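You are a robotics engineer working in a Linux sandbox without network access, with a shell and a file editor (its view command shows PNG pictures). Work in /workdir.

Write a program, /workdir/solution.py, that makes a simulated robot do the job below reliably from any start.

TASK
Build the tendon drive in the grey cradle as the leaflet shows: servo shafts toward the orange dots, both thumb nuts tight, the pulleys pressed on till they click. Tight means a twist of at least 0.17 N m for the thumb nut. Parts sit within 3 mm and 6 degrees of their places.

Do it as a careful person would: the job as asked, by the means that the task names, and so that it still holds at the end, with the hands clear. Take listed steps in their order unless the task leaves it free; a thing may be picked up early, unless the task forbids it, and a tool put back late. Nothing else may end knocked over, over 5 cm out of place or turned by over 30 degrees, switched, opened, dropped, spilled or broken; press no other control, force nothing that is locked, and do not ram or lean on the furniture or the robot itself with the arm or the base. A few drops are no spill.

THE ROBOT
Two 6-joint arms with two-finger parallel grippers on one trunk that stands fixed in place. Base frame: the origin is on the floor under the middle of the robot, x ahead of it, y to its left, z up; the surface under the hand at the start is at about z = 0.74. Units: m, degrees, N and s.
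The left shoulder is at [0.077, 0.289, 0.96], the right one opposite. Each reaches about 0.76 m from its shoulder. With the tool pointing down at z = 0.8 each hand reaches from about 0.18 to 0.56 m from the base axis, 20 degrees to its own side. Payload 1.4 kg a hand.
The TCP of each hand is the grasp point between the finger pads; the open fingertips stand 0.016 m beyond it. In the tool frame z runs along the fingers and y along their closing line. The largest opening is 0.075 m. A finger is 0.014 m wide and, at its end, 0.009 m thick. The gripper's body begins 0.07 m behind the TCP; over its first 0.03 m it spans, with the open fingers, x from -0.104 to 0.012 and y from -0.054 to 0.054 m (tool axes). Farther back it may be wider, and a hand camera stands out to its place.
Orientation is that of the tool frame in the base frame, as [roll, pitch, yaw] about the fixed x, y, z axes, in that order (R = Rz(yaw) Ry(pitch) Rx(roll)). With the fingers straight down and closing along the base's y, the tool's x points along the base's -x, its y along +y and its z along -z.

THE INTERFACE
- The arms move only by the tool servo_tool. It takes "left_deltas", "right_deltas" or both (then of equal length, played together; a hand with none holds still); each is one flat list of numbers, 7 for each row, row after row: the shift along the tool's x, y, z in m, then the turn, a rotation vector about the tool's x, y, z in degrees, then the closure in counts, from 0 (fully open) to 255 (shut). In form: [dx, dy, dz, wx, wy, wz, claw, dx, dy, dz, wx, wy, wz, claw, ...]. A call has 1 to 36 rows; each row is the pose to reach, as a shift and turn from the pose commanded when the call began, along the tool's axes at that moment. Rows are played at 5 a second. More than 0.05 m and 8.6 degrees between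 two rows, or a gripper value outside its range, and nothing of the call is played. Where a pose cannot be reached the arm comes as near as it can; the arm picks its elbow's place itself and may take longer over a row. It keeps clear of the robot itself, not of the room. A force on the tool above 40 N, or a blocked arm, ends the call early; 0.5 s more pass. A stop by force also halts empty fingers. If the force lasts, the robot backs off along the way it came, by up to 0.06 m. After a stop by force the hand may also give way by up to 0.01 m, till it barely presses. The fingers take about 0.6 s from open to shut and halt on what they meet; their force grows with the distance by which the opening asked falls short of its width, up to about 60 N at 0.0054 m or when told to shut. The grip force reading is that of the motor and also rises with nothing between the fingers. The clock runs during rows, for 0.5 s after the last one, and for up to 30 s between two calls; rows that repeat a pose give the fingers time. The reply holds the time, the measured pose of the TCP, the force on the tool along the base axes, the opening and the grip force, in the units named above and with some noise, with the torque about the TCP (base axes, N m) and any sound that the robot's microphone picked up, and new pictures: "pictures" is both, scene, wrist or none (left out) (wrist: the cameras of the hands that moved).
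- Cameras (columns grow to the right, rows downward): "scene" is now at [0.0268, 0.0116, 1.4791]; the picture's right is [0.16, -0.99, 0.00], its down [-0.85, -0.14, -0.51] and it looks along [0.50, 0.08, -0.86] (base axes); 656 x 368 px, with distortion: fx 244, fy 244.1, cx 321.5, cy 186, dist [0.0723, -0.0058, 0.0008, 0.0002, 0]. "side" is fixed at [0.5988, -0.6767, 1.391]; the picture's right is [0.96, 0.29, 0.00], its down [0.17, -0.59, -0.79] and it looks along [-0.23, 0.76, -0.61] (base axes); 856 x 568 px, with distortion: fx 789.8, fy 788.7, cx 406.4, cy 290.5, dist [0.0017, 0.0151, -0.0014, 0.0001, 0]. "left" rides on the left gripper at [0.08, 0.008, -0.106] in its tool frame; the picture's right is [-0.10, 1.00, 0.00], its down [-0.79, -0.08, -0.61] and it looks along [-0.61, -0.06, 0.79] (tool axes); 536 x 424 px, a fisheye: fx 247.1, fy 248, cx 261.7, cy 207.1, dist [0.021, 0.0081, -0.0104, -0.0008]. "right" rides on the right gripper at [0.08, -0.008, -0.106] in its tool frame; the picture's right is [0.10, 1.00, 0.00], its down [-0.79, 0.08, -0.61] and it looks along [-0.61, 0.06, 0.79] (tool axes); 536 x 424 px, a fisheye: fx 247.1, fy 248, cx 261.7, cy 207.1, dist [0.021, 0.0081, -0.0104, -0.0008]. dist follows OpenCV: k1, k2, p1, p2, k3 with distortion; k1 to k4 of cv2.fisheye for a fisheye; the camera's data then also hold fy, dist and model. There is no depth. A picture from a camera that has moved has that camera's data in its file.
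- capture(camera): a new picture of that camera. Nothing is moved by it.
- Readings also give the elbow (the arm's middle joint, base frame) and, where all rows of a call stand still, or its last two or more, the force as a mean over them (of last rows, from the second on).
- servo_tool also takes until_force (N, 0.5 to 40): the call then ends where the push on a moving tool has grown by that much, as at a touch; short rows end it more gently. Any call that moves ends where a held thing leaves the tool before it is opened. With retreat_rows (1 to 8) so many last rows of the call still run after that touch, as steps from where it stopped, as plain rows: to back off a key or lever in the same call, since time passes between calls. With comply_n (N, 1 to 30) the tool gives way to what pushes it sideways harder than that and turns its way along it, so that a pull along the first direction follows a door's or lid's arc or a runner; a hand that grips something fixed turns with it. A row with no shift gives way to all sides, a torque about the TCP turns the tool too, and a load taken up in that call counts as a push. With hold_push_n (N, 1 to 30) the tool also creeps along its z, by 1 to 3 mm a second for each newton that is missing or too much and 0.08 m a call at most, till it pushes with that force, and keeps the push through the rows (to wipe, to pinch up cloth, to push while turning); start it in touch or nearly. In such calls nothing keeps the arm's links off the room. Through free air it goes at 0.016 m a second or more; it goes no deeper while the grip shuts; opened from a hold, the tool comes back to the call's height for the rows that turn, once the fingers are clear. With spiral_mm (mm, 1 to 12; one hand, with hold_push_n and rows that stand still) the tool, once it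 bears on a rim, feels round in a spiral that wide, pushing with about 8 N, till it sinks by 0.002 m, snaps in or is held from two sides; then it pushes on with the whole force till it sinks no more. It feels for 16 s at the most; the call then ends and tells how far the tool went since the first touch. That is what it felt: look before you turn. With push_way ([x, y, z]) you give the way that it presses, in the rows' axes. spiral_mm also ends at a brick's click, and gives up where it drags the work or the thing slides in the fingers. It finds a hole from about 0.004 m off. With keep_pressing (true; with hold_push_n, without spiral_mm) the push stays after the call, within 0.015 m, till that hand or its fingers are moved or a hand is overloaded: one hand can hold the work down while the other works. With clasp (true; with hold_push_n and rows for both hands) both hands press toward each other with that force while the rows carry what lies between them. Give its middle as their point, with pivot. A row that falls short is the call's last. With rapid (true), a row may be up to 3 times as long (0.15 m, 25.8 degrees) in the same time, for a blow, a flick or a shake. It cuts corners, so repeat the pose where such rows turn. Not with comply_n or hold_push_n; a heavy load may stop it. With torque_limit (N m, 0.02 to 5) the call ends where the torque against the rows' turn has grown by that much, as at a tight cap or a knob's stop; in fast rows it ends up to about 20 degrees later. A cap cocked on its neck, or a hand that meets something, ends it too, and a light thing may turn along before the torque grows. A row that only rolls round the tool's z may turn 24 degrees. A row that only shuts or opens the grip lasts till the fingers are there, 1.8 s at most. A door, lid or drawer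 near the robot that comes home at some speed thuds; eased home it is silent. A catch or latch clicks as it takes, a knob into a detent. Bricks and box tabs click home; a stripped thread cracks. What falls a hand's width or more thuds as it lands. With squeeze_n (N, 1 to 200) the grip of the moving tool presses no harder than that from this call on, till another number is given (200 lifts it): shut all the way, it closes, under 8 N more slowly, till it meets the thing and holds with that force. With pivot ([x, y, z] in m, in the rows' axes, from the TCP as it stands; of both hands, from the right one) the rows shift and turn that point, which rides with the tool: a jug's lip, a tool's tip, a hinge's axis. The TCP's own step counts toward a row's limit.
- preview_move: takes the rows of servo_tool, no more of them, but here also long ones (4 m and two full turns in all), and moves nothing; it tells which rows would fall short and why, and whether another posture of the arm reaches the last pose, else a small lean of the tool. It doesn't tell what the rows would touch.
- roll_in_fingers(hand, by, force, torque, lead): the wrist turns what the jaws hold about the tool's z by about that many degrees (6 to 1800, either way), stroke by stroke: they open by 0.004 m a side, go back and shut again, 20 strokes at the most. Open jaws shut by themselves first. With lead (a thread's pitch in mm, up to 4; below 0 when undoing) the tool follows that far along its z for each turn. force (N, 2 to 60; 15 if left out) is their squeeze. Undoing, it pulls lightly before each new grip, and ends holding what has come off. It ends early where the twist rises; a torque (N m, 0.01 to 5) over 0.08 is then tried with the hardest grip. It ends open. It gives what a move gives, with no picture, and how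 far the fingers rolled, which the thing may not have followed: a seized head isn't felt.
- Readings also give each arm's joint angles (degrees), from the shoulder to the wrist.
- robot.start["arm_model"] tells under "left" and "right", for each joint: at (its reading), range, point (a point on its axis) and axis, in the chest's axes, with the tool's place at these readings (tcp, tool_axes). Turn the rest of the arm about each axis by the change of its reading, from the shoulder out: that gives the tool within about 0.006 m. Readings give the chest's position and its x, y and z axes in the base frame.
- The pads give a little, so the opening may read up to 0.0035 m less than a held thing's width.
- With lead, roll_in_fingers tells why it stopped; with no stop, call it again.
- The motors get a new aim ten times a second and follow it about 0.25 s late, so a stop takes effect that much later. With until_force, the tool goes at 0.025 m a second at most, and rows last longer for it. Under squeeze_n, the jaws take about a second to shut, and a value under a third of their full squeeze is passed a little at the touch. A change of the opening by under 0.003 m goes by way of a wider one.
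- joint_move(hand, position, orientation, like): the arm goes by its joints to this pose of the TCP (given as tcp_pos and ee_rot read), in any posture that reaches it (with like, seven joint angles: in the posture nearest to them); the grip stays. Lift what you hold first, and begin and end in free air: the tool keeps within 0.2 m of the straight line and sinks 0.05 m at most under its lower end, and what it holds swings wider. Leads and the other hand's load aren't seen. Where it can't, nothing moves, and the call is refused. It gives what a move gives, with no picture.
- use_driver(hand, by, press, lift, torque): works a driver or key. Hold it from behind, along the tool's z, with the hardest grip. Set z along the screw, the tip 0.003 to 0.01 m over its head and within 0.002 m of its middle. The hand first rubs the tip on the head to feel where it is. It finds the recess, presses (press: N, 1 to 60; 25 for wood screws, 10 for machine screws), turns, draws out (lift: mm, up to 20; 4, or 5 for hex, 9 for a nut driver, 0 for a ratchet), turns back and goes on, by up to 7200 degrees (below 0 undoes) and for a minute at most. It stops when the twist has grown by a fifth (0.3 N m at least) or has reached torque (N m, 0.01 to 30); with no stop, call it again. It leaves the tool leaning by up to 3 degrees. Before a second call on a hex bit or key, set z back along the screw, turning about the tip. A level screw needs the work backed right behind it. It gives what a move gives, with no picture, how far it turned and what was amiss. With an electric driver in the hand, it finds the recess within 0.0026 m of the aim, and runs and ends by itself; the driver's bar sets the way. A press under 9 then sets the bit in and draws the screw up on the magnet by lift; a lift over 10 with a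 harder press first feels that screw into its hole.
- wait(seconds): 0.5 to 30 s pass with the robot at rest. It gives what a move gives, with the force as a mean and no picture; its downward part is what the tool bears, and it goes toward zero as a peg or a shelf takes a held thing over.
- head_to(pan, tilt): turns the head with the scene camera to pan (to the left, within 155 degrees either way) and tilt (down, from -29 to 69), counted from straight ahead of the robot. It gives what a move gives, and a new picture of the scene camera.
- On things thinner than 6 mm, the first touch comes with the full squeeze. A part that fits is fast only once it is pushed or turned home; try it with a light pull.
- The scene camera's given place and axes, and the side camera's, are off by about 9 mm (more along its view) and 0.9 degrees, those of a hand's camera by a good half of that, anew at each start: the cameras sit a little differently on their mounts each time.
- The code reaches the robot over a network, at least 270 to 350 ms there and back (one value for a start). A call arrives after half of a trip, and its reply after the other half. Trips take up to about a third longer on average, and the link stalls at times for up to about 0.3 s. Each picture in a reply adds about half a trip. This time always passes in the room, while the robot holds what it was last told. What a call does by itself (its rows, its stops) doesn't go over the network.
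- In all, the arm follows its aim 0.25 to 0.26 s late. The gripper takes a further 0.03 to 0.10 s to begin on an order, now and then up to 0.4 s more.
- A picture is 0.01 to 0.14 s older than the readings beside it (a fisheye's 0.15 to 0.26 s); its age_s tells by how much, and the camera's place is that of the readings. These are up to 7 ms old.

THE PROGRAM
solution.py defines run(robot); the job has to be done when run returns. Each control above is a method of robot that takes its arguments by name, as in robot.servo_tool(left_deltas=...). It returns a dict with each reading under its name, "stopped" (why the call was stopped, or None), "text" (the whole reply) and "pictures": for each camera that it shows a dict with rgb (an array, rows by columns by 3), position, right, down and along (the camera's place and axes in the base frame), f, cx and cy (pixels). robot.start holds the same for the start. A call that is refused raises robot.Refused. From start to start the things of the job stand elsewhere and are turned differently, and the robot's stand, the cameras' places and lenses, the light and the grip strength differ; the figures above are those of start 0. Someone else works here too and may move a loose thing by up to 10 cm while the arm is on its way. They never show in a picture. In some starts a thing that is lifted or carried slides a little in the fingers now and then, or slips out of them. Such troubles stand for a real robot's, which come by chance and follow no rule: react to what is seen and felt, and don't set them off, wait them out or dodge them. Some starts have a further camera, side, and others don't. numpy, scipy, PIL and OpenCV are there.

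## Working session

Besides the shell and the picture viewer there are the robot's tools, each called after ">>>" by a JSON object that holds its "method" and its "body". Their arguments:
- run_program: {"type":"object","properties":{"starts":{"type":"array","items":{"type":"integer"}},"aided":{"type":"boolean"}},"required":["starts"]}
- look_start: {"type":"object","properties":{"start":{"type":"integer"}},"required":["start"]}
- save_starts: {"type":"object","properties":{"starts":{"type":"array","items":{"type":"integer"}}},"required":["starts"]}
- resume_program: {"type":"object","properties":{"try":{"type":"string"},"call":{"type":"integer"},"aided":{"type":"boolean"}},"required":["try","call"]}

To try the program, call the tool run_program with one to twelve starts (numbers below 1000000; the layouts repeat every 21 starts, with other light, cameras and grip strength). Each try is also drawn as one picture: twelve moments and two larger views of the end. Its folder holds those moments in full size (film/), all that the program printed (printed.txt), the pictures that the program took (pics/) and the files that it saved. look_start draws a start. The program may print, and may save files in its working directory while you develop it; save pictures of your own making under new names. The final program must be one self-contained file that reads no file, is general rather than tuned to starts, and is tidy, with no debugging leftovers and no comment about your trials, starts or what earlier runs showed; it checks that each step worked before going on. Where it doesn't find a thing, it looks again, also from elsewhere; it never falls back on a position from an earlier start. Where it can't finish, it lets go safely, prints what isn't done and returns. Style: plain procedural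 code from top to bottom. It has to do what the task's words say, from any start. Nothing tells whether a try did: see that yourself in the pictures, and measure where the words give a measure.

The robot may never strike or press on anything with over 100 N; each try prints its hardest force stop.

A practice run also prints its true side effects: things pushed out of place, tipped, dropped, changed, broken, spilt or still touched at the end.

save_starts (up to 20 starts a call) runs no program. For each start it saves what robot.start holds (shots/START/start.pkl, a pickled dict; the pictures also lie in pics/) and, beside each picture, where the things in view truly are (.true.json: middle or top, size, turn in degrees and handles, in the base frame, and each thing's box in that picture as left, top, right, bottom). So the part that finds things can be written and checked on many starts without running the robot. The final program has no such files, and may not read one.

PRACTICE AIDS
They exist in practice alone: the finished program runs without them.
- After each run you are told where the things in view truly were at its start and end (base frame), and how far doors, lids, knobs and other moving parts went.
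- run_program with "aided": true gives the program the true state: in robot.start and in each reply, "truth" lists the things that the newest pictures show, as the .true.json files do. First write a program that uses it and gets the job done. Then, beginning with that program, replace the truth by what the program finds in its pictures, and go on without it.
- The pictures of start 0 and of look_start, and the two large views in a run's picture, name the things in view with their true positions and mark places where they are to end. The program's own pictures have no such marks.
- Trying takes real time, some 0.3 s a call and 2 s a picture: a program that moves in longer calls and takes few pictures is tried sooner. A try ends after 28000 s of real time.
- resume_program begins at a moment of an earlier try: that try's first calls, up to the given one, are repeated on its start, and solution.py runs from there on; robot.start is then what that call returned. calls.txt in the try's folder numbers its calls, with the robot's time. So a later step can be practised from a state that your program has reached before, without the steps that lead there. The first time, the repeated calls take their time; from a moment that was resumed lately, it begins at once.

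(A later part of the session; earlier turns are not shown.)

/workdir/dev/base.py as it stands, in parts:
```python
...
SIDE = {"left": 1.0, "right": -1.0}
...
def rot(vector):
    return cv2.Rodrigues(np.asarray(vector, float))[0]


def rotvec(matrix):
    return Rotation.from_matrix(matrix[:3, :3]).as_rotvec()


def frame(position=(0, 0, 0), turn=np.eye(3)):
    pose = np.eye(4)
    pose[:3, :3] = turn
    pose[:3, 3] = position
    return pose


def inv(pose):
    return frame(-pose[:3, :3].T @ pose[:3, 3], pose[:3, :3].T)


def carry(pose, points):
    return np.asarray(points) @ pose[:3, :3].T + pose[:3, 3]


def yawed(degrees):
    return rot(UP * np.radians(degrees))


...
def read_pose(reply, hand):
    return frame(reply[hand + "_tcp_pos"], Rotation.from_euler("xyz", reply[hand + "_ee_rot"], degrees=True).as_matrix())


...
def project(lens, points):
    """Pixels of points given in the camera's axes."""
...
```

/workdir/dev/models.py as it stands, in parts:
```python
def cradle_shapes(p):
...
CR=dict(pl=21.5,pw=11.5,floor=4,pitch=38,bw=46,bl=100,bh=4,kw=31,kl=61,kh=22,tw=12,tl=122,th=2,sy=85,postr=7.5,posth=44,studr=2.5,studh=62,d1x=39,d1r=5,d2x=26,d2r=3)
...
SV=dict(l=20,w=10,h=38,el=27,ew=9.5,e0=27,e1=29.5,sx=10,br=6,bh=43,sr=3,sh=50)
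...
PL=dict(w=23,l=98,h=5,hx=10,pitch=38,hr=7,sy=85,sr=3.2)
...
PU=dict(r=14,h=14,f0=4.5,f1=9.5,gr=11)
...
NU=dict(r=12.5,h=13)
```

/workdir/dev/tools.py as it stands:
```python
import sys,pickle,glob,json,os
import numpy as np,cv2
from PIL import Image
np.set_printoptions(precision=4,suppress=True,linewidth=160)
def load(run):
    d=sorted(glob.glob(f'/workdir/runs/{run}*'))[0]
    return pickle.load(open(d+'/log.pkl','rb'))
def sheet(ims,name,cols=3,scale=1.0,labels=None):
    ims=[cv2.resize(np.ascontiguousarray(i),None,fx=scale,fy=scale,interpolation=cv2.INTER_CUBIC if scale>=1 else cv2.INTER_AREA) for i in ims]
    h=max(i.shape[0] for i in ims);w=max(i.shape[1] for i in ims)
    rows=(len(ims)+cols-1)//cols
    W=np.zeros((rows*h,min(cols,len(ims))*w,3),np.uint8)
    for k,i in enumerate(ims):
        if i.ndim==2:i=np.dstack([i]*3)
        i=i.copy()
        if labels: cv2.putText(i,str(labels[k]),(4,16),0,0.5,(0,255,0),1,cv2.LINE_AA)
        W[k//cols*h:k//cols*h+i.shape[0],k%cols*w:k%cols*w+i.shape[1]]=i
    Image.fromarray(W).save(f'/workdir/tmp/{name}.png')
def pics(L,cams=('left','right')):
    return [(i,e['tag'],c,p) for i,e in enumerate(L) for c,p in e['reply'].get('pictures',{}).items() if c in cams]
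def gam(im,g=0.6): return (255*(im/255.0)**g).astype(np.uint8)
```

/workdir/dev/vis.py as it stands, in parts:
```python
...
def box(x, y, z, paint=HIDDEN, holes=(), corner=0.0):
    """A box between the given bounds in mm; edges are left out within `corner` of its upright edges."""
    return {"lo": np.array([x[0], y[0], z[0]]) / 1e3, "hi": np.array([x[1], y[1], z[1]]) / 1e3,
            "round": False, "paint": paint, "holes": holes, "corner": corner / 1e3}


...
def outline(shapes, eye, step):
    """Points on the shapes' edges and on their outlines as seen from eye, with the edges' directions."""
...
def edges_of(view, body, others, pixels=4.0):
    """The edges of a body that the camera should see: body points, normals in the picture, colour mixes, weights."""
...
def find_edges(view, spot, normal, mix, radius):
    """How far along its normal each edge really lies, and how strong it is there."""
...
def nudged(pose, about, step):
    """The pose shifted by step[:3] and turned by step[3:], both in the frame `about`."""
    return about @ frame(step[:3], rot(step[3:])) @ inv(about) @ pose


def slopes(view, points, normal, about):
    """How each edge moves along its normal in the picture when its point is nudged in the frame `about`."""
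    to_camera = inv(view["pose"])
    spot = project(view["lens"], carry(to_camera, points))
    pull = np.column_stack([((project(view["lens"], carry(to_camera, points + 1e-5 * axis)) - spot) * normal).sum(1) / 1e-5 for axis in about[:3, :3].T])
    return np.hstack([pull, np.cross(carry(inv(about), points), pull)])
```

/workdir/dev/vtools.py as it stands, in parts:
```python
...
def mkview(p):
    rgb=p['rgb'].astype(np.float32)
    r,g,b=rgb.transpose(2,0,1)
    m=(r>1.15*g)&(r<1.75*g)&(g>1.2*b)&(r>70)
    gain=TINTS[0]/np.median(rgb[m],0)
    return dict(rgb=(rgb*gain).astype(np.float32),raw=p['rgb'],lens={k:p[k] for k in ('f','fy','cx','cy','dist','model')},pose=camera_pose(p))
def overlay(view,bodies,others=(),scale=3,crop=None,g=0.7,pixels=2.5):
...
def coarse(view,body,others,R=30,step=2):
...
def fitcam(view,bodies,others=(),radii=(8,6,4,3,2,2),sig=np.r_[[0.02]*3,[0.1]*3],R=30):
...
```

View /workdir/tmp/a.png

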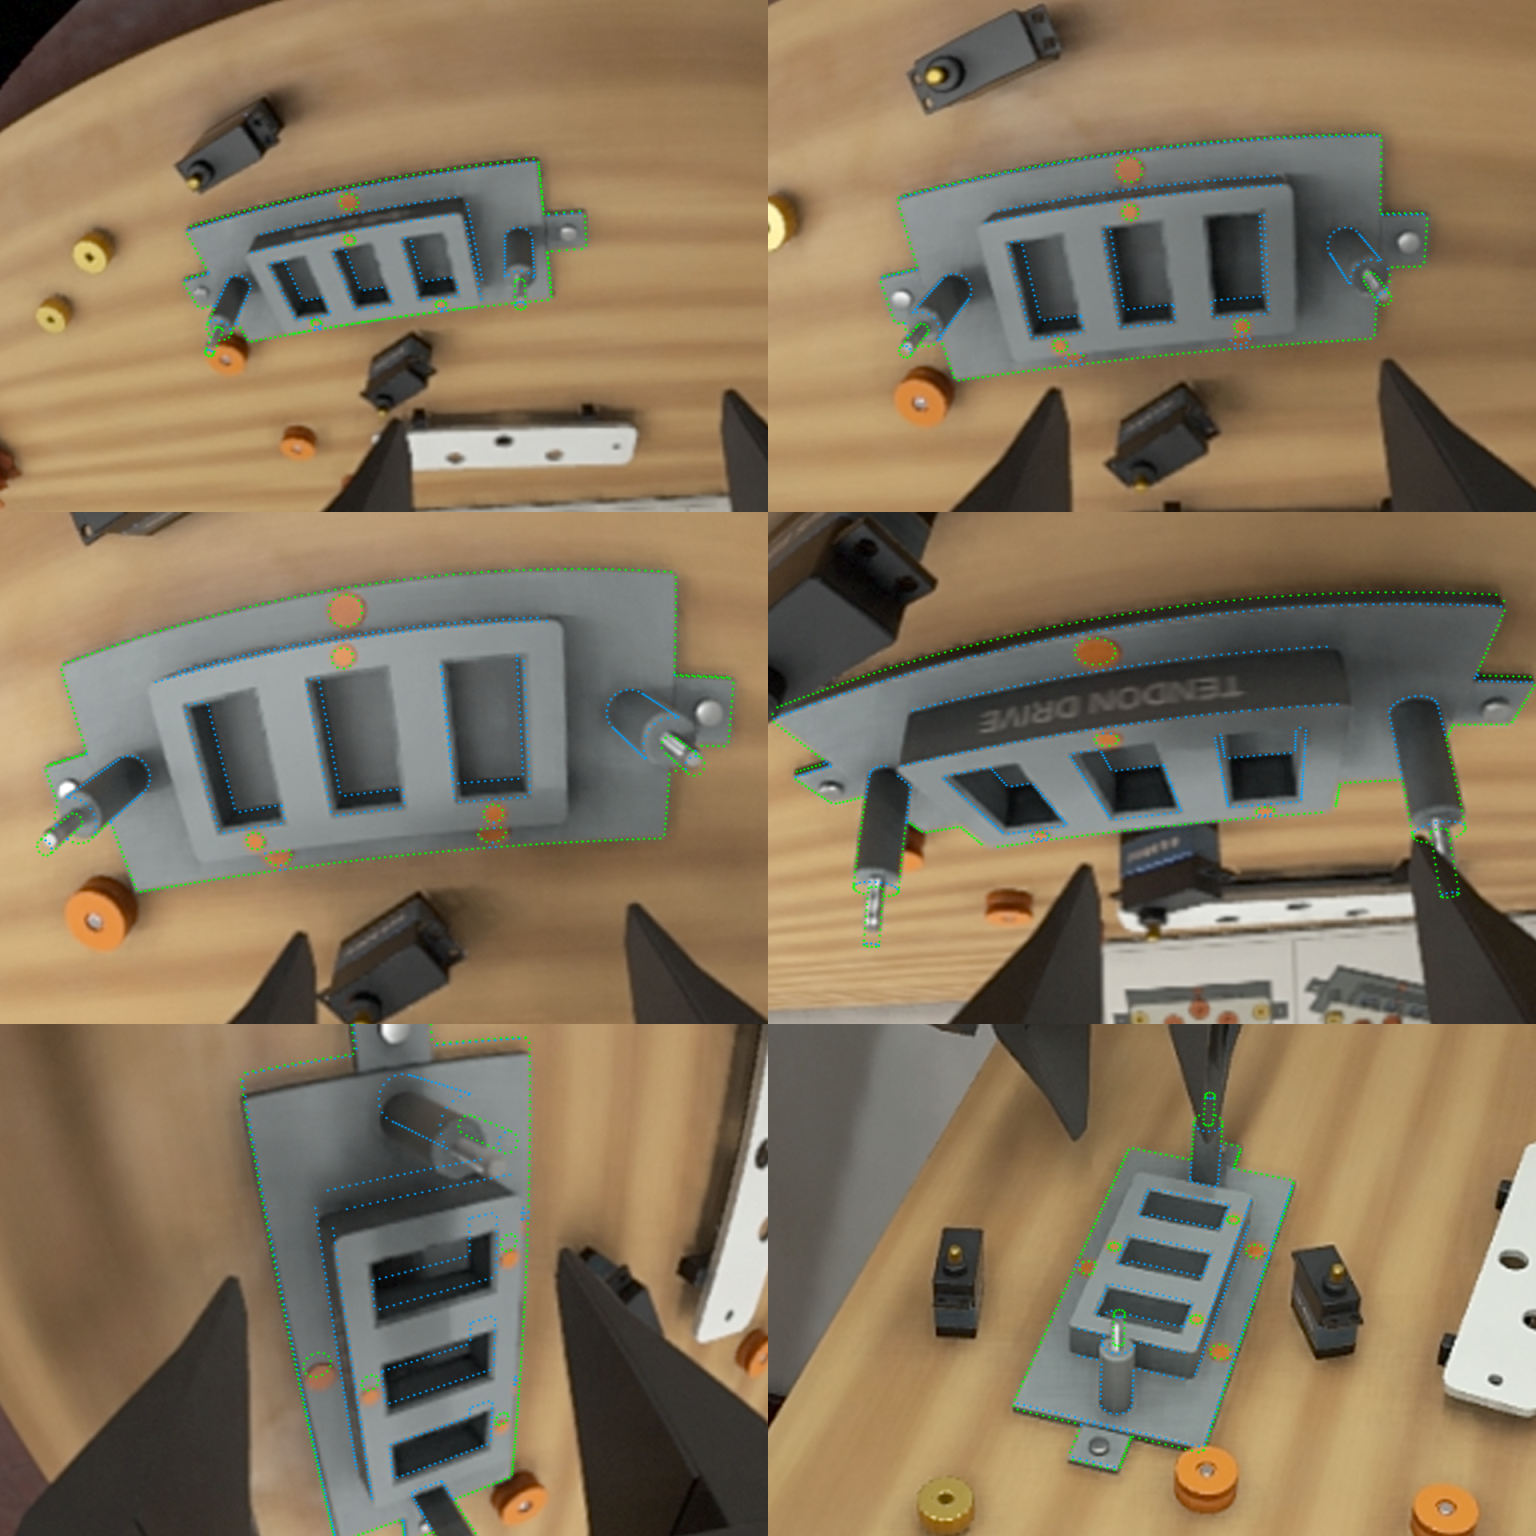

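```bash
cd /workdir; cat > dev/bundle.py <<'E'
from vtools import *
from scipy.spatial import cKDTree
KINDS={'cradle':(cradle_shapes,CR),'servo':(servo_shapes,SV),'clamp plate':(plate_shapes,PL),'tendon pulley':(pulley_shapes,PU),'thumb nut':(nut_shapes,NU)}
def truth_things(s):
    seen={}
    for f in glob.glob(f'/workdir/shots/{s}/pics/*.true.json'):
        for t in json.load(open(f))['things']: seen[(t['name'],tuple(t['centre']))]=t
    return [seen[k] for k in sorted(seen)]
def truth_body(t):
    yaw=t['yaw']+90
    z=t['foot_top_z'][0]
    if t['name']=='clamp plate': z=0.754
    b=dict(kind=t['name'],pose=frame([*t['centre'][:2],z],yawed(yaw)),shapes=KINDS[t['name']][0](KINDS[t['name']][1]))
    b['true']=b['pose'].copy()
    return b
def finger_mask(view_nominal_tool,gap):
    g=gap*500
    S=[]
    for s in (-1,1):
        for z0,z1,x0,x1,t in ((8,19,-11,11,13),(-5,8,-16,13,17),(-25,-5,-27,14,22),(-45,-25,-50,16,32),(-72,-45,-106,18,40)):
            S.append(box((x0,x1),sorted((s*(g-3),s*(g+t))),(z0,z1)))
    S.append(box((-106,18),(-60,60),(-200,-66)))
    return dict(shapes=S,pose=view_nominal_tool)
def bundle(scenes,free,iters=4,rad=2.5,verbose=True):
    # scenes: list of (bodies, views)
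    names=[(k,n) for k in free for n in free[k]]
    for it in range(iters):
        Hs=np.zeros((len(names),)*2);gs=np.zeros(len(names));keep=[];tot=[]
        for bodies,views in scenes:
            for b in bodies: b['shapes']=KINDS[b['kind']][0](KINDS[b['kind']][1])
            n=len(names)+3*len(bodies)+6*len(views);H=np.zeros((n,n));g=np.zeros(n)
            for vi,v in enumerate(views):
                about=v['pose']@frame([0,0,0.13]);v['about']=about
                for bi,b in enumerate(bodies):
                    oth=[o for o in bodies if o is not b]+([dict(v['mask'],pose=v['pose']@v['mask']['rel'])] if 'mask' in v else [])
                    own,nn,mix,w=edges_of(v,b,oth,3)
                    if len(own)<5: continue
                    pts=carry(b['pose'],own);tc=inv(v['pose']);uv=project(v['lens'],carry(tc,pts))
                    d,st=find_edges(v,uv,nn,mix,rad);w=w*np.clip(st/0.25,0,1)**2/(1+(d/(rad/4))**2)
                    J=np.zeros((len(d),n))
                    o=len(names)+3*len(bodies)+6*vi;J[:,o:o+6]=-slopes(v,pts,nn,about)
                    Jb=slopes(v,pts,nn,b['pose']);o=len(names)+3*bi;J[:,o:o+3]=Jb[:,[0,1,5]]
                    eye=carry(inv(b['pose']),v['pose'][:3,3]);step=3*np.linalg.norm(eye)/v['lens']['f']
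                    for pi,(k,nm) in enumerate(names):
                        if k!=b['kind']: continue
                        f,p=KINDS[k];o2,_=outline(f(dict(p,**{nm:p[nm]+0.001})),eye,step)
                        dd,ii=cKDTree(o2).query(own);dp=(o2[ii]-own)*(dd<1e-5)[:,None]/0.001
                        J[:,pi]=(Jb[:,:3]*dp).sum(1)
                    H+=J.T@(J*w[:,None]);g+=J.T@(w*d);tot.append([(w*d*d).sum(),w.sum()])
                o=len(names)+3*len(bodies)+6*vi;H[range(o,o+6),range(o,o+6)]+=1/np.r_[[0.02]*3,[0.1]*3]**2
            for bi,b in enumerate(bodies):
                o=len(names)+3*bi
                if 'true' in b:
                    e=inv(b['pose'])@b['true'];pw=np.array([1/0.0003**2,1/0.0003**2,1/0.02**2])*0.5
                    H[range(o,o+3),range(o,o+3)]+=pw;g[o:o+3]+=pw*np.r_[e[:2,3],rotvec(e)[2]]
                else: H[range(o,o+3),range(o,o+3)]+=1e2
            m=len(names);A=np.linalg.solve(H[m:,m:],np.c_[H[m:,:m],g[m:]])
            Hs+=H[:m,:m]-H[:m,m:]@A[:,:m];gs+=g[:m]-H[:m,m:]@A[:,m];keep.append(A)
        x=np.linalg.solve(Hs+np.eye(len(names))*0.3,gs) if names else np.zeros(0)
        for (k,nm),dx in zip(names,x): KINDS[k][1][nm]+=dx
        for (bodies,views),A in zip(scenes,keep):
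            y=A[:,-1]-A[:,:-1]@x
            for bi,b in enumerate(bodies): b['pose']=b['pose']@frame([*y[3*bi:3*bi+2],0],rot([0,0,y[3*bi+2]]));b['shapes']=KINDS[b['kind']][0](KINDS[b['kind']][1])
            for vi,v in enumerate(views): o=3*len(bodies)+6*vi;v['pose']=nudged(v['pose'],v['about'],y[o:o+6])
        t=np.sum(tot,0)
        if verbose: print(it,np.sqrt(t[0]/t[1]),t[1])
    if verbose:
        for k in free: print(k,{n:round(float(v),2) for n,v in KINDS[k][1].items()})
MOUNT={h:frame([0.0795,0.008*s,-0.1063],Rotation.from_matrix(np.array([[-0.098*s,0.995,0],[-0.787,-0.078*s,-0.612],[-0.609,-0.060*s,0.791]]).T).as_matrix()) for h,s in SIDE.items()}
E
cat > tmp/t3.py <<'E'
import sys;sys.path.insert(0,'/workdir/dev')
from bundle import *
L=load('004')
bodies=[dict(kind='cradle',shapes=cradle_shapes(CR),pose=frame([0.43,0.03,0.74]))]+[truth_body(t) for t in truth_things(0) if t['name'] in KINDS]
# which way the servo's shaft points
v=mkview(L[0]['reply']['pictures']['side']);fitcam(v,bodies[1:],R=0)
s,sc,_,_=coarse(v,bodies[0],[]);print(s,sc)
sheet([overlay(v,bodies,crop=(1200,900))],'a',1)
views=[]
for i,tag,c,p in pics(L):
    if i==0: continue
    v=mkview(p);v['i']=i;v['hand']=c;v['read']=read_pose(L[i]['reply'],c);v['q']=np.array(L[i]['reply'][c+'_joint angles'])[[0,1,3,4,5,6]]
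    v['mask']=finger_mask(np.eye(4),L[i]['reply'][c+'_finger_gap']);v['mask']['rel']=inv(MOUNT[c]);v['nom']=v['pose'].copy()
    views.append(v)
pickle.dump((bodies,views),open('tmp/b0.pkl','wb'))
E
python3 tmp/t3.py
```

```text
[-2 16] 0.09546960474440472
```

View /workdir/tmp/a.png

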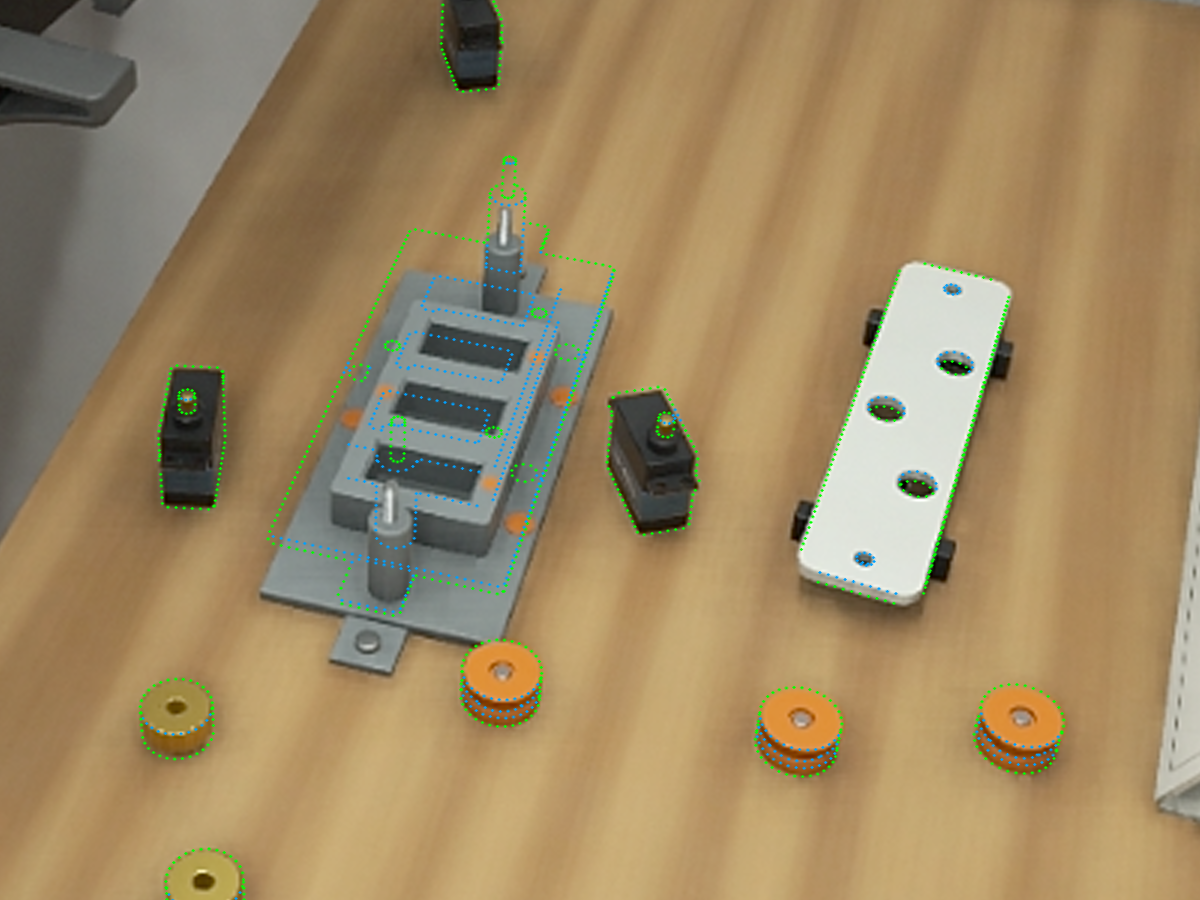

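```bash
cd /workdir; cat >> dev/vtools.py <<'E'
def fitbody(view,b,others=(),radii=(8,6,4,3,2,2),sig=np.array([0.03,0.03,1e-5,1e-5,1e-5,0.2]),R=30):
    if R:
        s,sc,own,n=coarse(view,b,list(others),R)
        J=slopes(view,carry(b['pose'],own),n,b['pose'])
        b['pose']=nudged(b['pose'],b['pose'],np.linalg.solve(J.T@J/len(J)+np.diag(1/sig**2),J.T@(n@s)/len(J)))
    for rad in radii:
        own,n,mix,w=edges_of(view,b,list(others),3)
        pts=carry(b['pose'],own);uv=project(view['lens'],carry(inv(view['pose']),pts))
        d,st=find_edges(view,uv,n,mix,rad);J=slopes(view,pts,n,b['pose']);w=w*np.clip(st/0.25,0,1)**2;x=np.zeros(6)
        for k in range(5):
            ww=w/(1+((d-J@x)/(rad/4))**2)
            x=np.linalg.solve(J.T@(J*ww[:,None])+np.diag(1/sig**2),J.T@(ww*d))
        b['pose']=nudged(b['pose'],b['pose'],x)
    e=d-J@x
    return np.sqrt((ww*e*e).sum()/ww.sum()),(w*(abs(e)<0.7)).sum()/len(w)
E
cat > tmp/t4.py <<'E'
import sys;sys.path.insert(0,'/workdir/dev')
from bundle import *
L=load('004')
bodies,views=pickle.load(open('tmp/b0.pkl','rb'))
v=mkview(L[0]['reply']['pictures']['side']);fitcam(v,bodies[1:],R=0);print(fitbody(v,bodies[0],bodies[1:]),bodies[0]['pose'])
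good=[v]
for v in views:
    best=None
    for yaw in (-4,-2,0,2,4):
        v['pose']=nudged(v['nom'],frame(v['read'][:3,3]),np.r_[0,0,0,0,0,np.radians(yaw)])
        m=[dict(v['mask'],pose=v['pose']@v['mask']['rel'])]
        try: r=fitcam(v,bodies,m,radii=(6,4,2),R=20)
        except Exception as e: continue
        if best is None or r[1]>best[0][1]: best=(r,v['pose'])
        if r[1]>0.42: break
    v['pose']=best[1];print(v['i'],best[0]);v['score']=best[0][1]
    if best[0][1]>0.33: good.append(v)
free={'cradle':[n for n in CR],'servo':list(SV),'clamp plate':list(PL),'tendon pulley':list(PU),'thumb nut':list(NU)}
bundle([(bodies,good)],free,6)
print(bodies[0]['pose'])
pickle.dump((bodies,good,{k:v[1] for k,v in KINDS.items()}),open('tmp/b1.pkl','wb'))
for v in good[1:]:
    T=v['pose']@inv(MOUNT[v['hand']]);e=inv(v['read'])@T
    print(v['i'],v['hand'],v['q'],'world mm',np.round((T-v['read'])[:3,3]*1e3,1),'tool mm',np.round(e[:3,3]*1e3,1),'tool deg',np.round(np.degrees(rotvec(e)),2))
E
time python3 tmp/t4.py
```

```text
(np.float64(0.4470218899328535), np.float64(0.4315239021934499)) [[ 1.     -0.0021 -0.      0.4354]
 [ 0.0021  1.      0.      0.0019]
 [ 0.     -0.      1.      0.74  ]
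 [ 0.      0.      0.      1.    ]]
4 (np.float64(0.44174717124209034), np.float64(0.42835788724042445))
5 (np.float64(0.4721375591646788), np.float64(0.3812440618712991))
6 (np.float64(0.45572604489553487), np.float64(0.4212244839855143))
7 (np.float64(0.4416746670082358), np.float64(0.42527898723784363))
8 (np.float64(0.4290905227172779), np.float64(0.41355994335260265))
9 (np.float64(0.5104374365168721), np.float64(0.35184535941726025))
10 (np.float64(0.5230701412265979), np.float64(0.3316598662655842))
11 (np.float64(0.48349100694718716), np.float64(0.3832943411069788))
12 (np.float64(0.43385665029859294), np.float64(0.43171384927438067))
13 (np.float64(0.42450170598638837), np.float64(0.3606935125991004))
14 (np.float64(0.4562899794010502), np.float64(0.41883610264284027))
17 (np.float64(0.43673674617261754), np.float64(0.4119627265723968))
18 (np.float64(0.44111679556719635), np.float64(0.412018580070885))
19 (np.float64(0.43701280201432924), np.float64(0.4154793516683501))
20 (np.float64(0.4377781459247511), np.float64(0.41287410087830884))
65 (np.float64(0.4521309907382107), np.float64(0.3094120676478307))
66 (np.float64(0.2194464805266872), np.float64(0.7351756028308466))
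67 (np.float64(0.4544403573790101), np.float64(0.2867117625750053))
68 (np.float64(0.21863011034459168), np.float64(0.6974662402728526))
70 (np.float64(0.4709318081029455), np.float64(0.37656781507545123))
71 (np.float64(0.48651935859590234), np.float64(0.34112788688898477))
72 (np.float64(0.42890407135126773), np.float64(0.4344496725110045))
73 (np.float64(0.4936402670702284), np.float64(0.3476903168794046))
75 (np.float64(0.36708566860562464), np.float64(0.5125582185292087))
0 0.5112591211790217 8412.107350607583
1 0.4107260870499707 9992.661491401874
2 0.3930562514891574 10338.724609354875
3 0.37807592496204345 10639.368004348908
4 0.36531045514092625 10861.443245375063
5 0.3562359192157016 11020.023317309953
cradle {'pl': 21.07, 'pw': 11.02, 'floor': 2.89, 'pitch': 37.98, 'bw': 45.36, 'bl': 99.67, 'bh': 2.98, 'kw': 31.05, 'kl': 60.0, 'kh': 21.03, 'tw': 11.66, 'tl': 121.95, 'th': 0.95, 'sy': 85.27, 'postr': 7.68, 'posth': 39.19, 'studr': 1.88, 'studh': 56.51, 'd1x': 38.56, 'd1r': 5.69, 'd2x': 26.19, 'd2r': 3.17}
servo {'l': 19.35, 'w': 9.88, 'h': 34.53, 'el': 26.9, 'ew': 9.12, 'e0': 25.41, 'e1': 27.09, 'sx': 10.45, 'br': 4.44, 'bh': 41.85, 'sr': 2.36, 'sh': 46.95}
clamp plate {'w': 22.48, 'l': 98.55, 'h': 1.91, 'hx': 9.83, 'pitch': 38.15, 'hr': 7.44, 'sy': 85.21, 'sr': 3.3}
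tendon pulley {'r': 14.09, 'h': 11.33, 'f0': 2.73, 'f1': 7.31, 'gr': 9.48}
thumb nut {'r': 12.65, 'h': 11.25}
[[ 1.     -0.0002 -0.      0.4362]
 [ 0.0002  1.      0.      0.0004]
 [ 0.     -0.      1.      0.74  ]
 [ 0.      0.      0.      1.    ]]
4 left [ 35.   11.7  98.1  53.8 101.1  33.3] world mm [ 7.  -5.7 -1.1] tool mm [-6.2 -5.6  3.4] tool deg [-0.03 -1.1  -0.19]
5 left [33.3 57.2 42.4 80.2 90.4 33.2] world mm [ 7.7 -7.9 -5.7] tool mm [-7.6 -7.9  5.7] tool deg [-0.27 -1.15 -0.01]
6 left [31.1 75.4 16.  87.2 90.4 31.1] world mm [ 8.6 -7.9 -4.3] tool mm [-8.5 -7.9  4.6] tool deg [-0.14 -1.02  0.11]
7 left [31.  76.  15.9 87.1 90.4 31. ] world mm [10.2 -8.1 -5.7] tool mm [-10.1  -8.    5.9] tool deg [-0.03 -1.06  0.05]
8 left [30.8 76.2 15.5 87.8 89.9 30.9] world mm [10.  -8.2 -5.8] tool mm [-10.   -8.1   6. ] tool deg [-0.18 -1.04  0.09]
9 left [ 43.9  30.  112.4   7.3 115.9  36.7] world mm [ 7.  -5.5  0.9] tool mm [-6.  -5.5  3.7] tool deg [-0.18 -0.77 -0.06]
10 left [ 29.5  31.2 102.4  28.8  99.5  57.9] world mm [ 9.3 -2.   0.2] tool mm [-6.7 -6.1  3. ] tool deg [ 0.27 -0.77  0.13]
11 left [ 50.8  47.1  78.9  40.6 104.9 -40.5] world mm [-5.9 -7.4 -8.4] tool mm [-7.2 -8.5  6. ] tool deg [-0.79 -0.29 -0.24]
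12 left [ 44.   35.8 100.3  29.5 103.7 -47.5] world mm [-6.7 -8.4 -7.2] tool mm [-8.4 -8.8  4.5] tool deg [-0.75 -0.4   0.02]
13 left [ 46.4  49.6  71.1  45.  104.   -0.3] world mm [ 1.9 -9.1 -4.8] tool mm [-6.5 -6.3  5.3] tool deg [-0.39 -0.8  -0.12]
14 left [ 34.4  27.6 113.6  22.7 100.8 112.5] world mm [ 7.   7.2 -1.3] tool mm [-8.2 -4.8  3.5] tool deg [ 0.53 -0.12  0.2 ]
17 left [ 29.9  27.7 100.1  34.6  99.3  28.8] world mm [ 7.6 -6.8 -0.8] tool mm [-6.8 -6.8  3.3] tool deg [-0.02 -0.86  0.01]
18 left [ 29.9  27.8 100.1  34.6  99.5  28.8] world mm [ 7.7 -6.6 -0.8] tool mm [-6.9 -6.6  3.4] tool deg [-0.03 -0.92  0.03]
19 left [ 29.9  27.7 100.3  34.3  99.5  28.5] world mm [ 7.6 -6.3 -1. ] tool mm [-6.8 -6.3  3.6] tool deg [-0.12 -0.98 -0.02]
20 left [ 29.8  27.9 100.1  34.7  99.5  28.6] world mm [ 7.2 -6.8 -0.9] tool mm [-6.4 -6.8  3.3] tool deg [-0.17 -1.06  0.01]
66 left [ 14.7  15.7 139.7   5.8  94.6 -48.7] world mm [ -1.1 -10.   -4.4] tool mm [-7.7 -6.8  3.8] tool deg [-0.34 -1.9   0.29]
68 left [ 14.2  20.  138.5   1.9  93.5 -48.6] world mm [ -0.9 -11.8  -3.8] tool mm [-9.4 -7.4  3.5] tool deg [-0.55 -1.85  0.61]
70 right [19.9 30.6 95.5 54.  89.7 19.7] world mm [-4.4  1.3  1.5] tool mm [ 4.4  1.3 -1.4] tool deg [-0.92  0.16  5.92]
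71 right [ 19.9  37.8 100.   42.   89.7  19.8] world mm [-4.5  0.3  2.4] tool mm [ 4.5  0.3 -2.4] tool deg [-0.81  0.4   5.82]
72 right [21.2 61.5 47.5 70.4 89.7 21. ] world mm [-2.8 -1.2  0. ] tool mm [ 2.8 -1.2 -0.1] tool deg [-1.02  0.1   5.91]
73 right [22.4 53.  72.2 45.9 93.8 22.2] world mm [-4.2 -1.9 -1.3] tool mm [ 4.4 -2.   0.5] tool deg [-0.92  0.82  5.34]
75 right [29.9 68.5 32.1 49.5 90.2  0.3] world mm [-6.1 -6.5 -4.1] tool mm [ 9.4 -2.6 -0.7] tool deg [-0.28  0.3   5.61]
real	1m31.382s
user	2m5.159s
sys	0m0.407s
```

```bash
cd /workdir; cat > tmp/t5.py <<'E'
import sys;sys.path.insert(0,'/workdir/dev')
from bundle import *
L=load('004')
items=[]
for s in range(21):
    d=pickle.load(open(f'shots/{s}/start.pkl','rb'))
    for h in SIDE: items.append((s,h,d['pictures'][h],d[h+'_finger_gap']))
ims=[]
for s,h,p,g in items[:8]:
    im=cv2.resize(gam(p['rgb'],0.5),None,fx=3,fy=3,interpolation=cv2.INTER_CUBIC)
    for sg in (-1,1):
        for x,y,z in ((7,0,16),(-7,0,16),(7,9,16),(0,0,0),(12,0,-70),(12,16,-70),(-104,0,-70)):
            u=project(p,carry(inv(MOUNT[h]),np.array([x,sg*(g*500+y),z])/1e3))
            cv2.circle(im,tuple((u*3+1).astype(int)),3,(255,0,0),-1)
    ims.append(im[420:1020,250:1450])
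sheet(ims[:6],'a',2,0.7)
E
python3 tmp/t5.py
```

```text
(no output)
```

View /workdir/tmp/a.png

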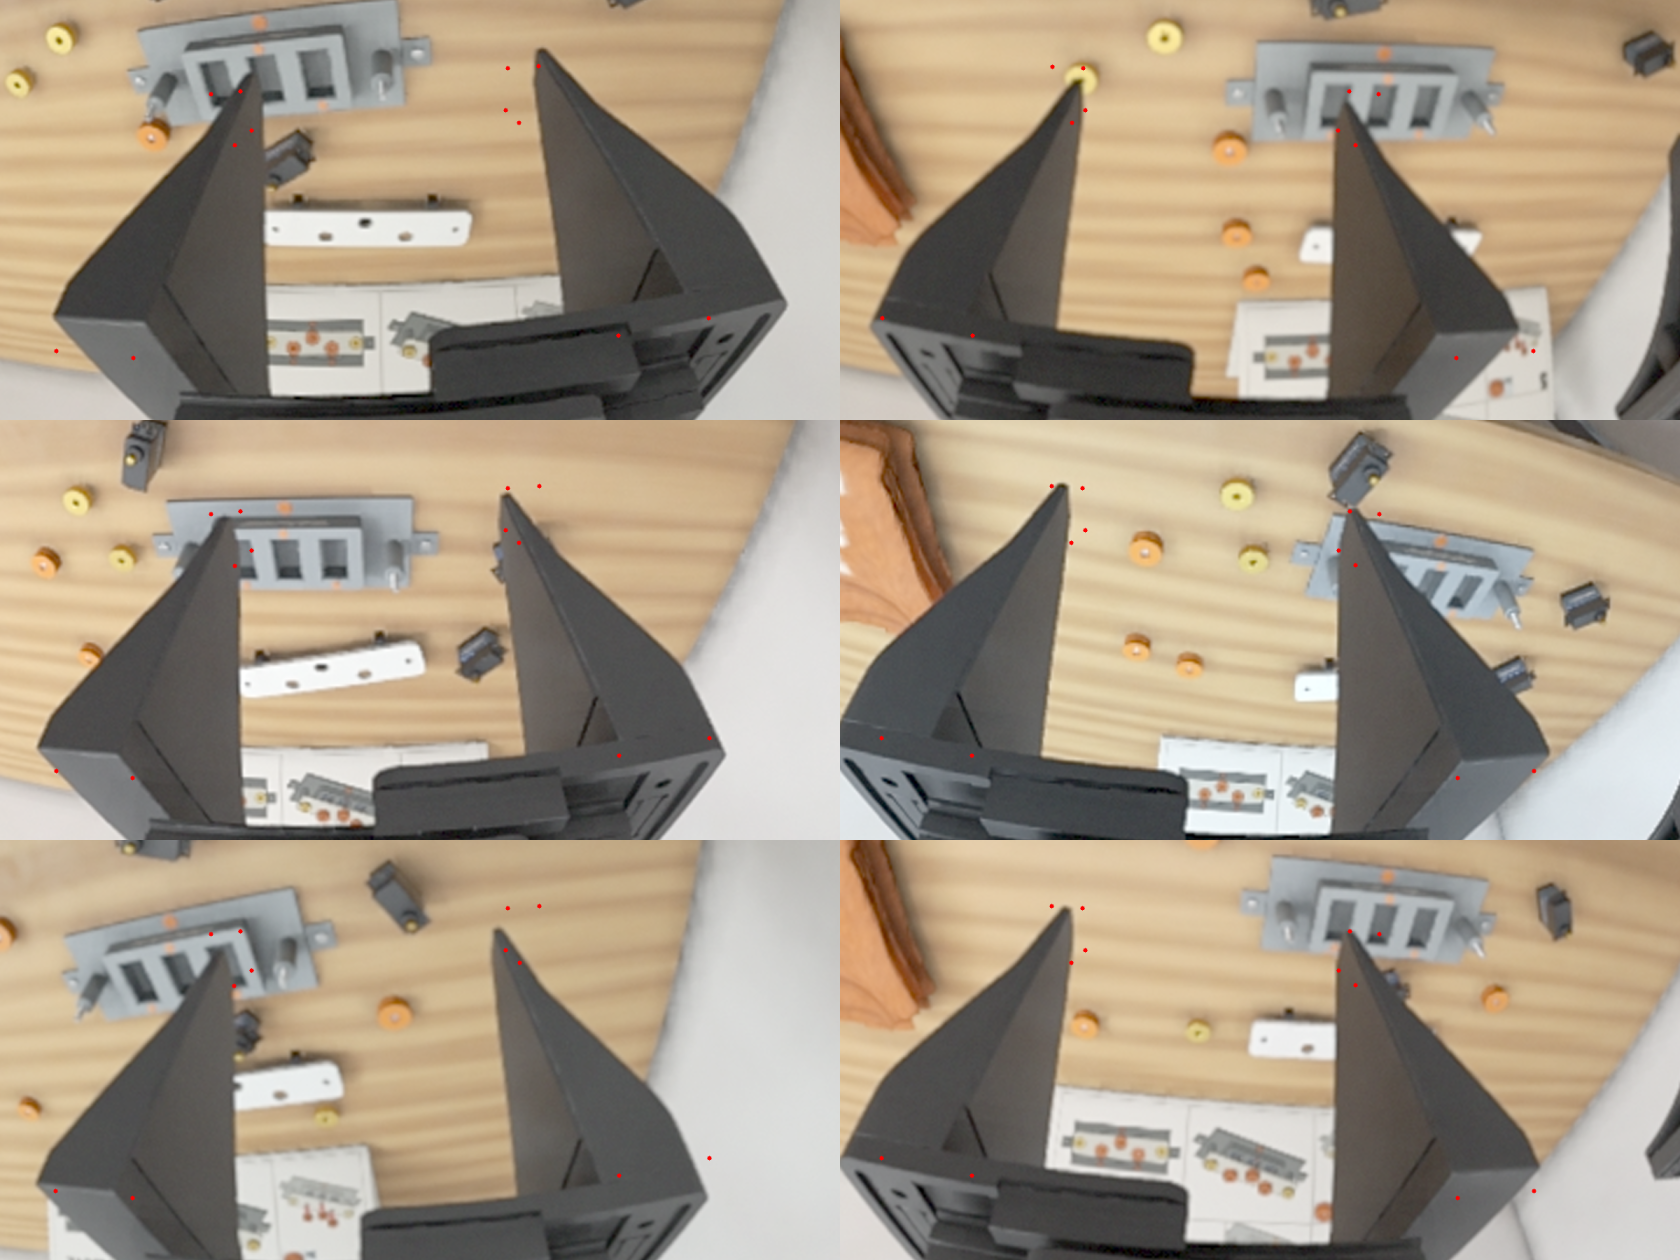

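```bash
cd /workdir; cat > tmp/t6.py <<'E'
import sys;sys.path.insert(0,'/workdir/dev')
from bundle import *
L=load('004')
items=[]
for s in range(21):
    d=pickle.load(open(f'shots/{s}/start.pkl','rb'))
    for h in SIDE: items.append(dict(h=h,views=[(mkview(d['pictures'][h]),d[h+'_finger_gap'])],x=np.zeros(6)))
for i in (17,18,19,20): items[0]['views'].append((mkview(L[i]['reply']['pictures']['left']),L[i]['reply']['left_finger_gap']))
for i in (70,75): items[1]['views'].append((mkview(L[i]['reply']['pictures']['right']),L[i]['reply']['right_finger_gap']))
V0=np.array([(11,20,-50),(10,15,-35),(9,10,-20),(8,8,-10),(7,5.5,2),(6,2.5,14),(5.5,1.2,16),(4.5,0,15),(-4,0,15),(-14,0.5,0),(-30,1,-20),(-50,1.5,-35)],float)
V=V0.copy()
def weights(V):
    W=[];D=[]
    for k in range(len(V)-1):
        n=max(2,int(np.linalg.norm(V0[k+1]-V0[k])/1.5))
        for t in (np.arange(n)+.5)/n:
            w=np.zeros(len(V));w[k]=1-t;w[k+1]=t;W.append(w);d=np.zeros(len(V));d[k]=-1;d[k+1]=1;D.append(d)
    return np.array(W),np.array(D)
W,D=weights(V)
sig=np.r_[[0.003]*3,[0.0055]*3]
def meas(it,v,g,rad):
    v['pose']=MOUNT[it['h']]@frame(it['x'][:3],rot(it['x'][3:]));out=[]
    for s in (-1,1):
        P=(W@V+[0,g*500,0])*[1,s,1]/1e3;T=D@V*[1,s,1]/1e3
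        tc=inv(v['pose']);uv=project(v['lens'],carry(tc,P));al=project(v['lens'],carry(tc,P+1e-3*T))-uv
        n=al[:,::-1]*[1,-1]/np.linalg.norm(al,axis=1)[:,None]*-s
        d,st=find_edges(v,uv,n,np.tile(CONTRAST[BLACK,WOOD],(len(n),1)),rad)
        Jc=-slopes(v,P,n,v['pose']);Jp=slopes(v,P,n,np.eye(4))[:,:3]*[1,s,1]/1e3
        out.append((Jc,(W[:,:,None]*Jp[:,None]).reshape(len(P),-1),d,np.clip(st/0.25,0,1)**2,uv,n))
    return [np.concatenate(o) for o in zip(*out)]
for k,rad in enumerate((25,20,12,8,5,4,3,2,2,2,2,2)):
    m=V.size;Hs=np.zeros((m,m));gs=np.zeros(m);keep=[];es=[]
    for it in items:
        H=np.zeros((m+6,m+6));g=np.zeros(m+6)
        for v,gap in it['views']:
            Jc,Jp,d,w,_,_=meas(it,v,gap,rad);w=w/(1+(d/(rad/3))**2)*0.3;J=np.c_[Jp,Jc];H+=J.T@(J*w[:,None]);g+=J.T@(w*d);es.append(np.median(abs(d)))
        H[range(m,m+6),range(m,m+6)]+=1/sig**2;g[m:]-=it['x']/sig**2
        A=np.linalg.solve(H[m:,m:],np.c_[H[m:,:m],g[m:]]);Hs+=H[:m,:m]-H[:m,m:]@A[:,:m];gs+=g[:m]-H[:m,m:]@A[:,m];keep.append(A)
    pw=np.full(m,0.3 if k>2 else 1e4)
    x=np.linalg.solve(Hs+np.diag(pw),gs-pw*(V-V0).ravel());V+=x.reshape(V.shape)
    for it,A in zip(items,keep): it['x']+=A[:,-1]-A[:,:-1]@x
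    print(rad,np.mean(es),np.max(es))
print(np.round(V,1).tolist());X=np.array([it['x'] for it in items]);print(X.mean(0),X.std(0),abs(X).max(0));print(X[:2])
ims=[]
for it in items[:4]:
    v,gap=it['views'][-1] if it is not items[0] else it['views'][3];uv=meas(it,v,gap,2)[4]
    im=cv2.resize(gam(v['raw'],0.5),None,fx=4,fy=4,interpolation=cv2.INTER_CUBIC)
    for u in uv: cv2.circle(im,tuple((u*4+1.5).round().astype(int)),1,(255,0,0),-1)
    ims.append(im[600:1150,550:1650])
sheet(ims,'a',2,0.75)
pickle.dump((V,X),open('tmp/fing.pkl','wb'))
E
python3 tmp/t6.py
```

```text
25 5.572032406720454 12.612804759621522
20 1.1785867360687121 4.85767901985442
12 0.7449509886833665 2.0182913991429015
8 0.6657997308874815 1.7980923279799301
5 0.17676672672634808 0.7998920861460861
4 0.14908010678444192 0.7561747230205432
3 0.14444239332104672 0.7462283163976571
2 0.1432048630575791 0.7395374361931295
2 0.14306120356818505 0.7807651728779146
2 0.14355201854795138 0.8062988564101006
2 0.14416785238412608 0.8032618977726307
2 0.14341610283635084 0.8120505804399113
[[8.7, 20.8, -49.8], [8.2, 15.2, -35.0], [8.2, 9.0, -20.1], [7.5, 6.6, -12.2], [7.8, 4.0, 1.7], [7.6, 2.0, 13.7], [6.0, 1.0, 16.0], [5.2, -0.1, 15.4], [-3.7, -0.2, 14.9], [-15.3, -0.5, 0.7], [-31.6, 0.4, -18.7], [-48.4, 1.6, -36.5]]
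[ 0.0003 -0.0002  0.      0.0001  0.0009  0.0004] [0.0029 0.003  0.0053 0.0023 0.0021 0.0032] [0.0065 0.0068 0.0106 0.0049 0.0061 0.0087]
[[-0.006   0.0047  0.0077 -0.0026  0.0016  0.0036]
 [ 0.0016 -0.002  -0.0034 -0.0003 -0.0016 -0.0055]]
```

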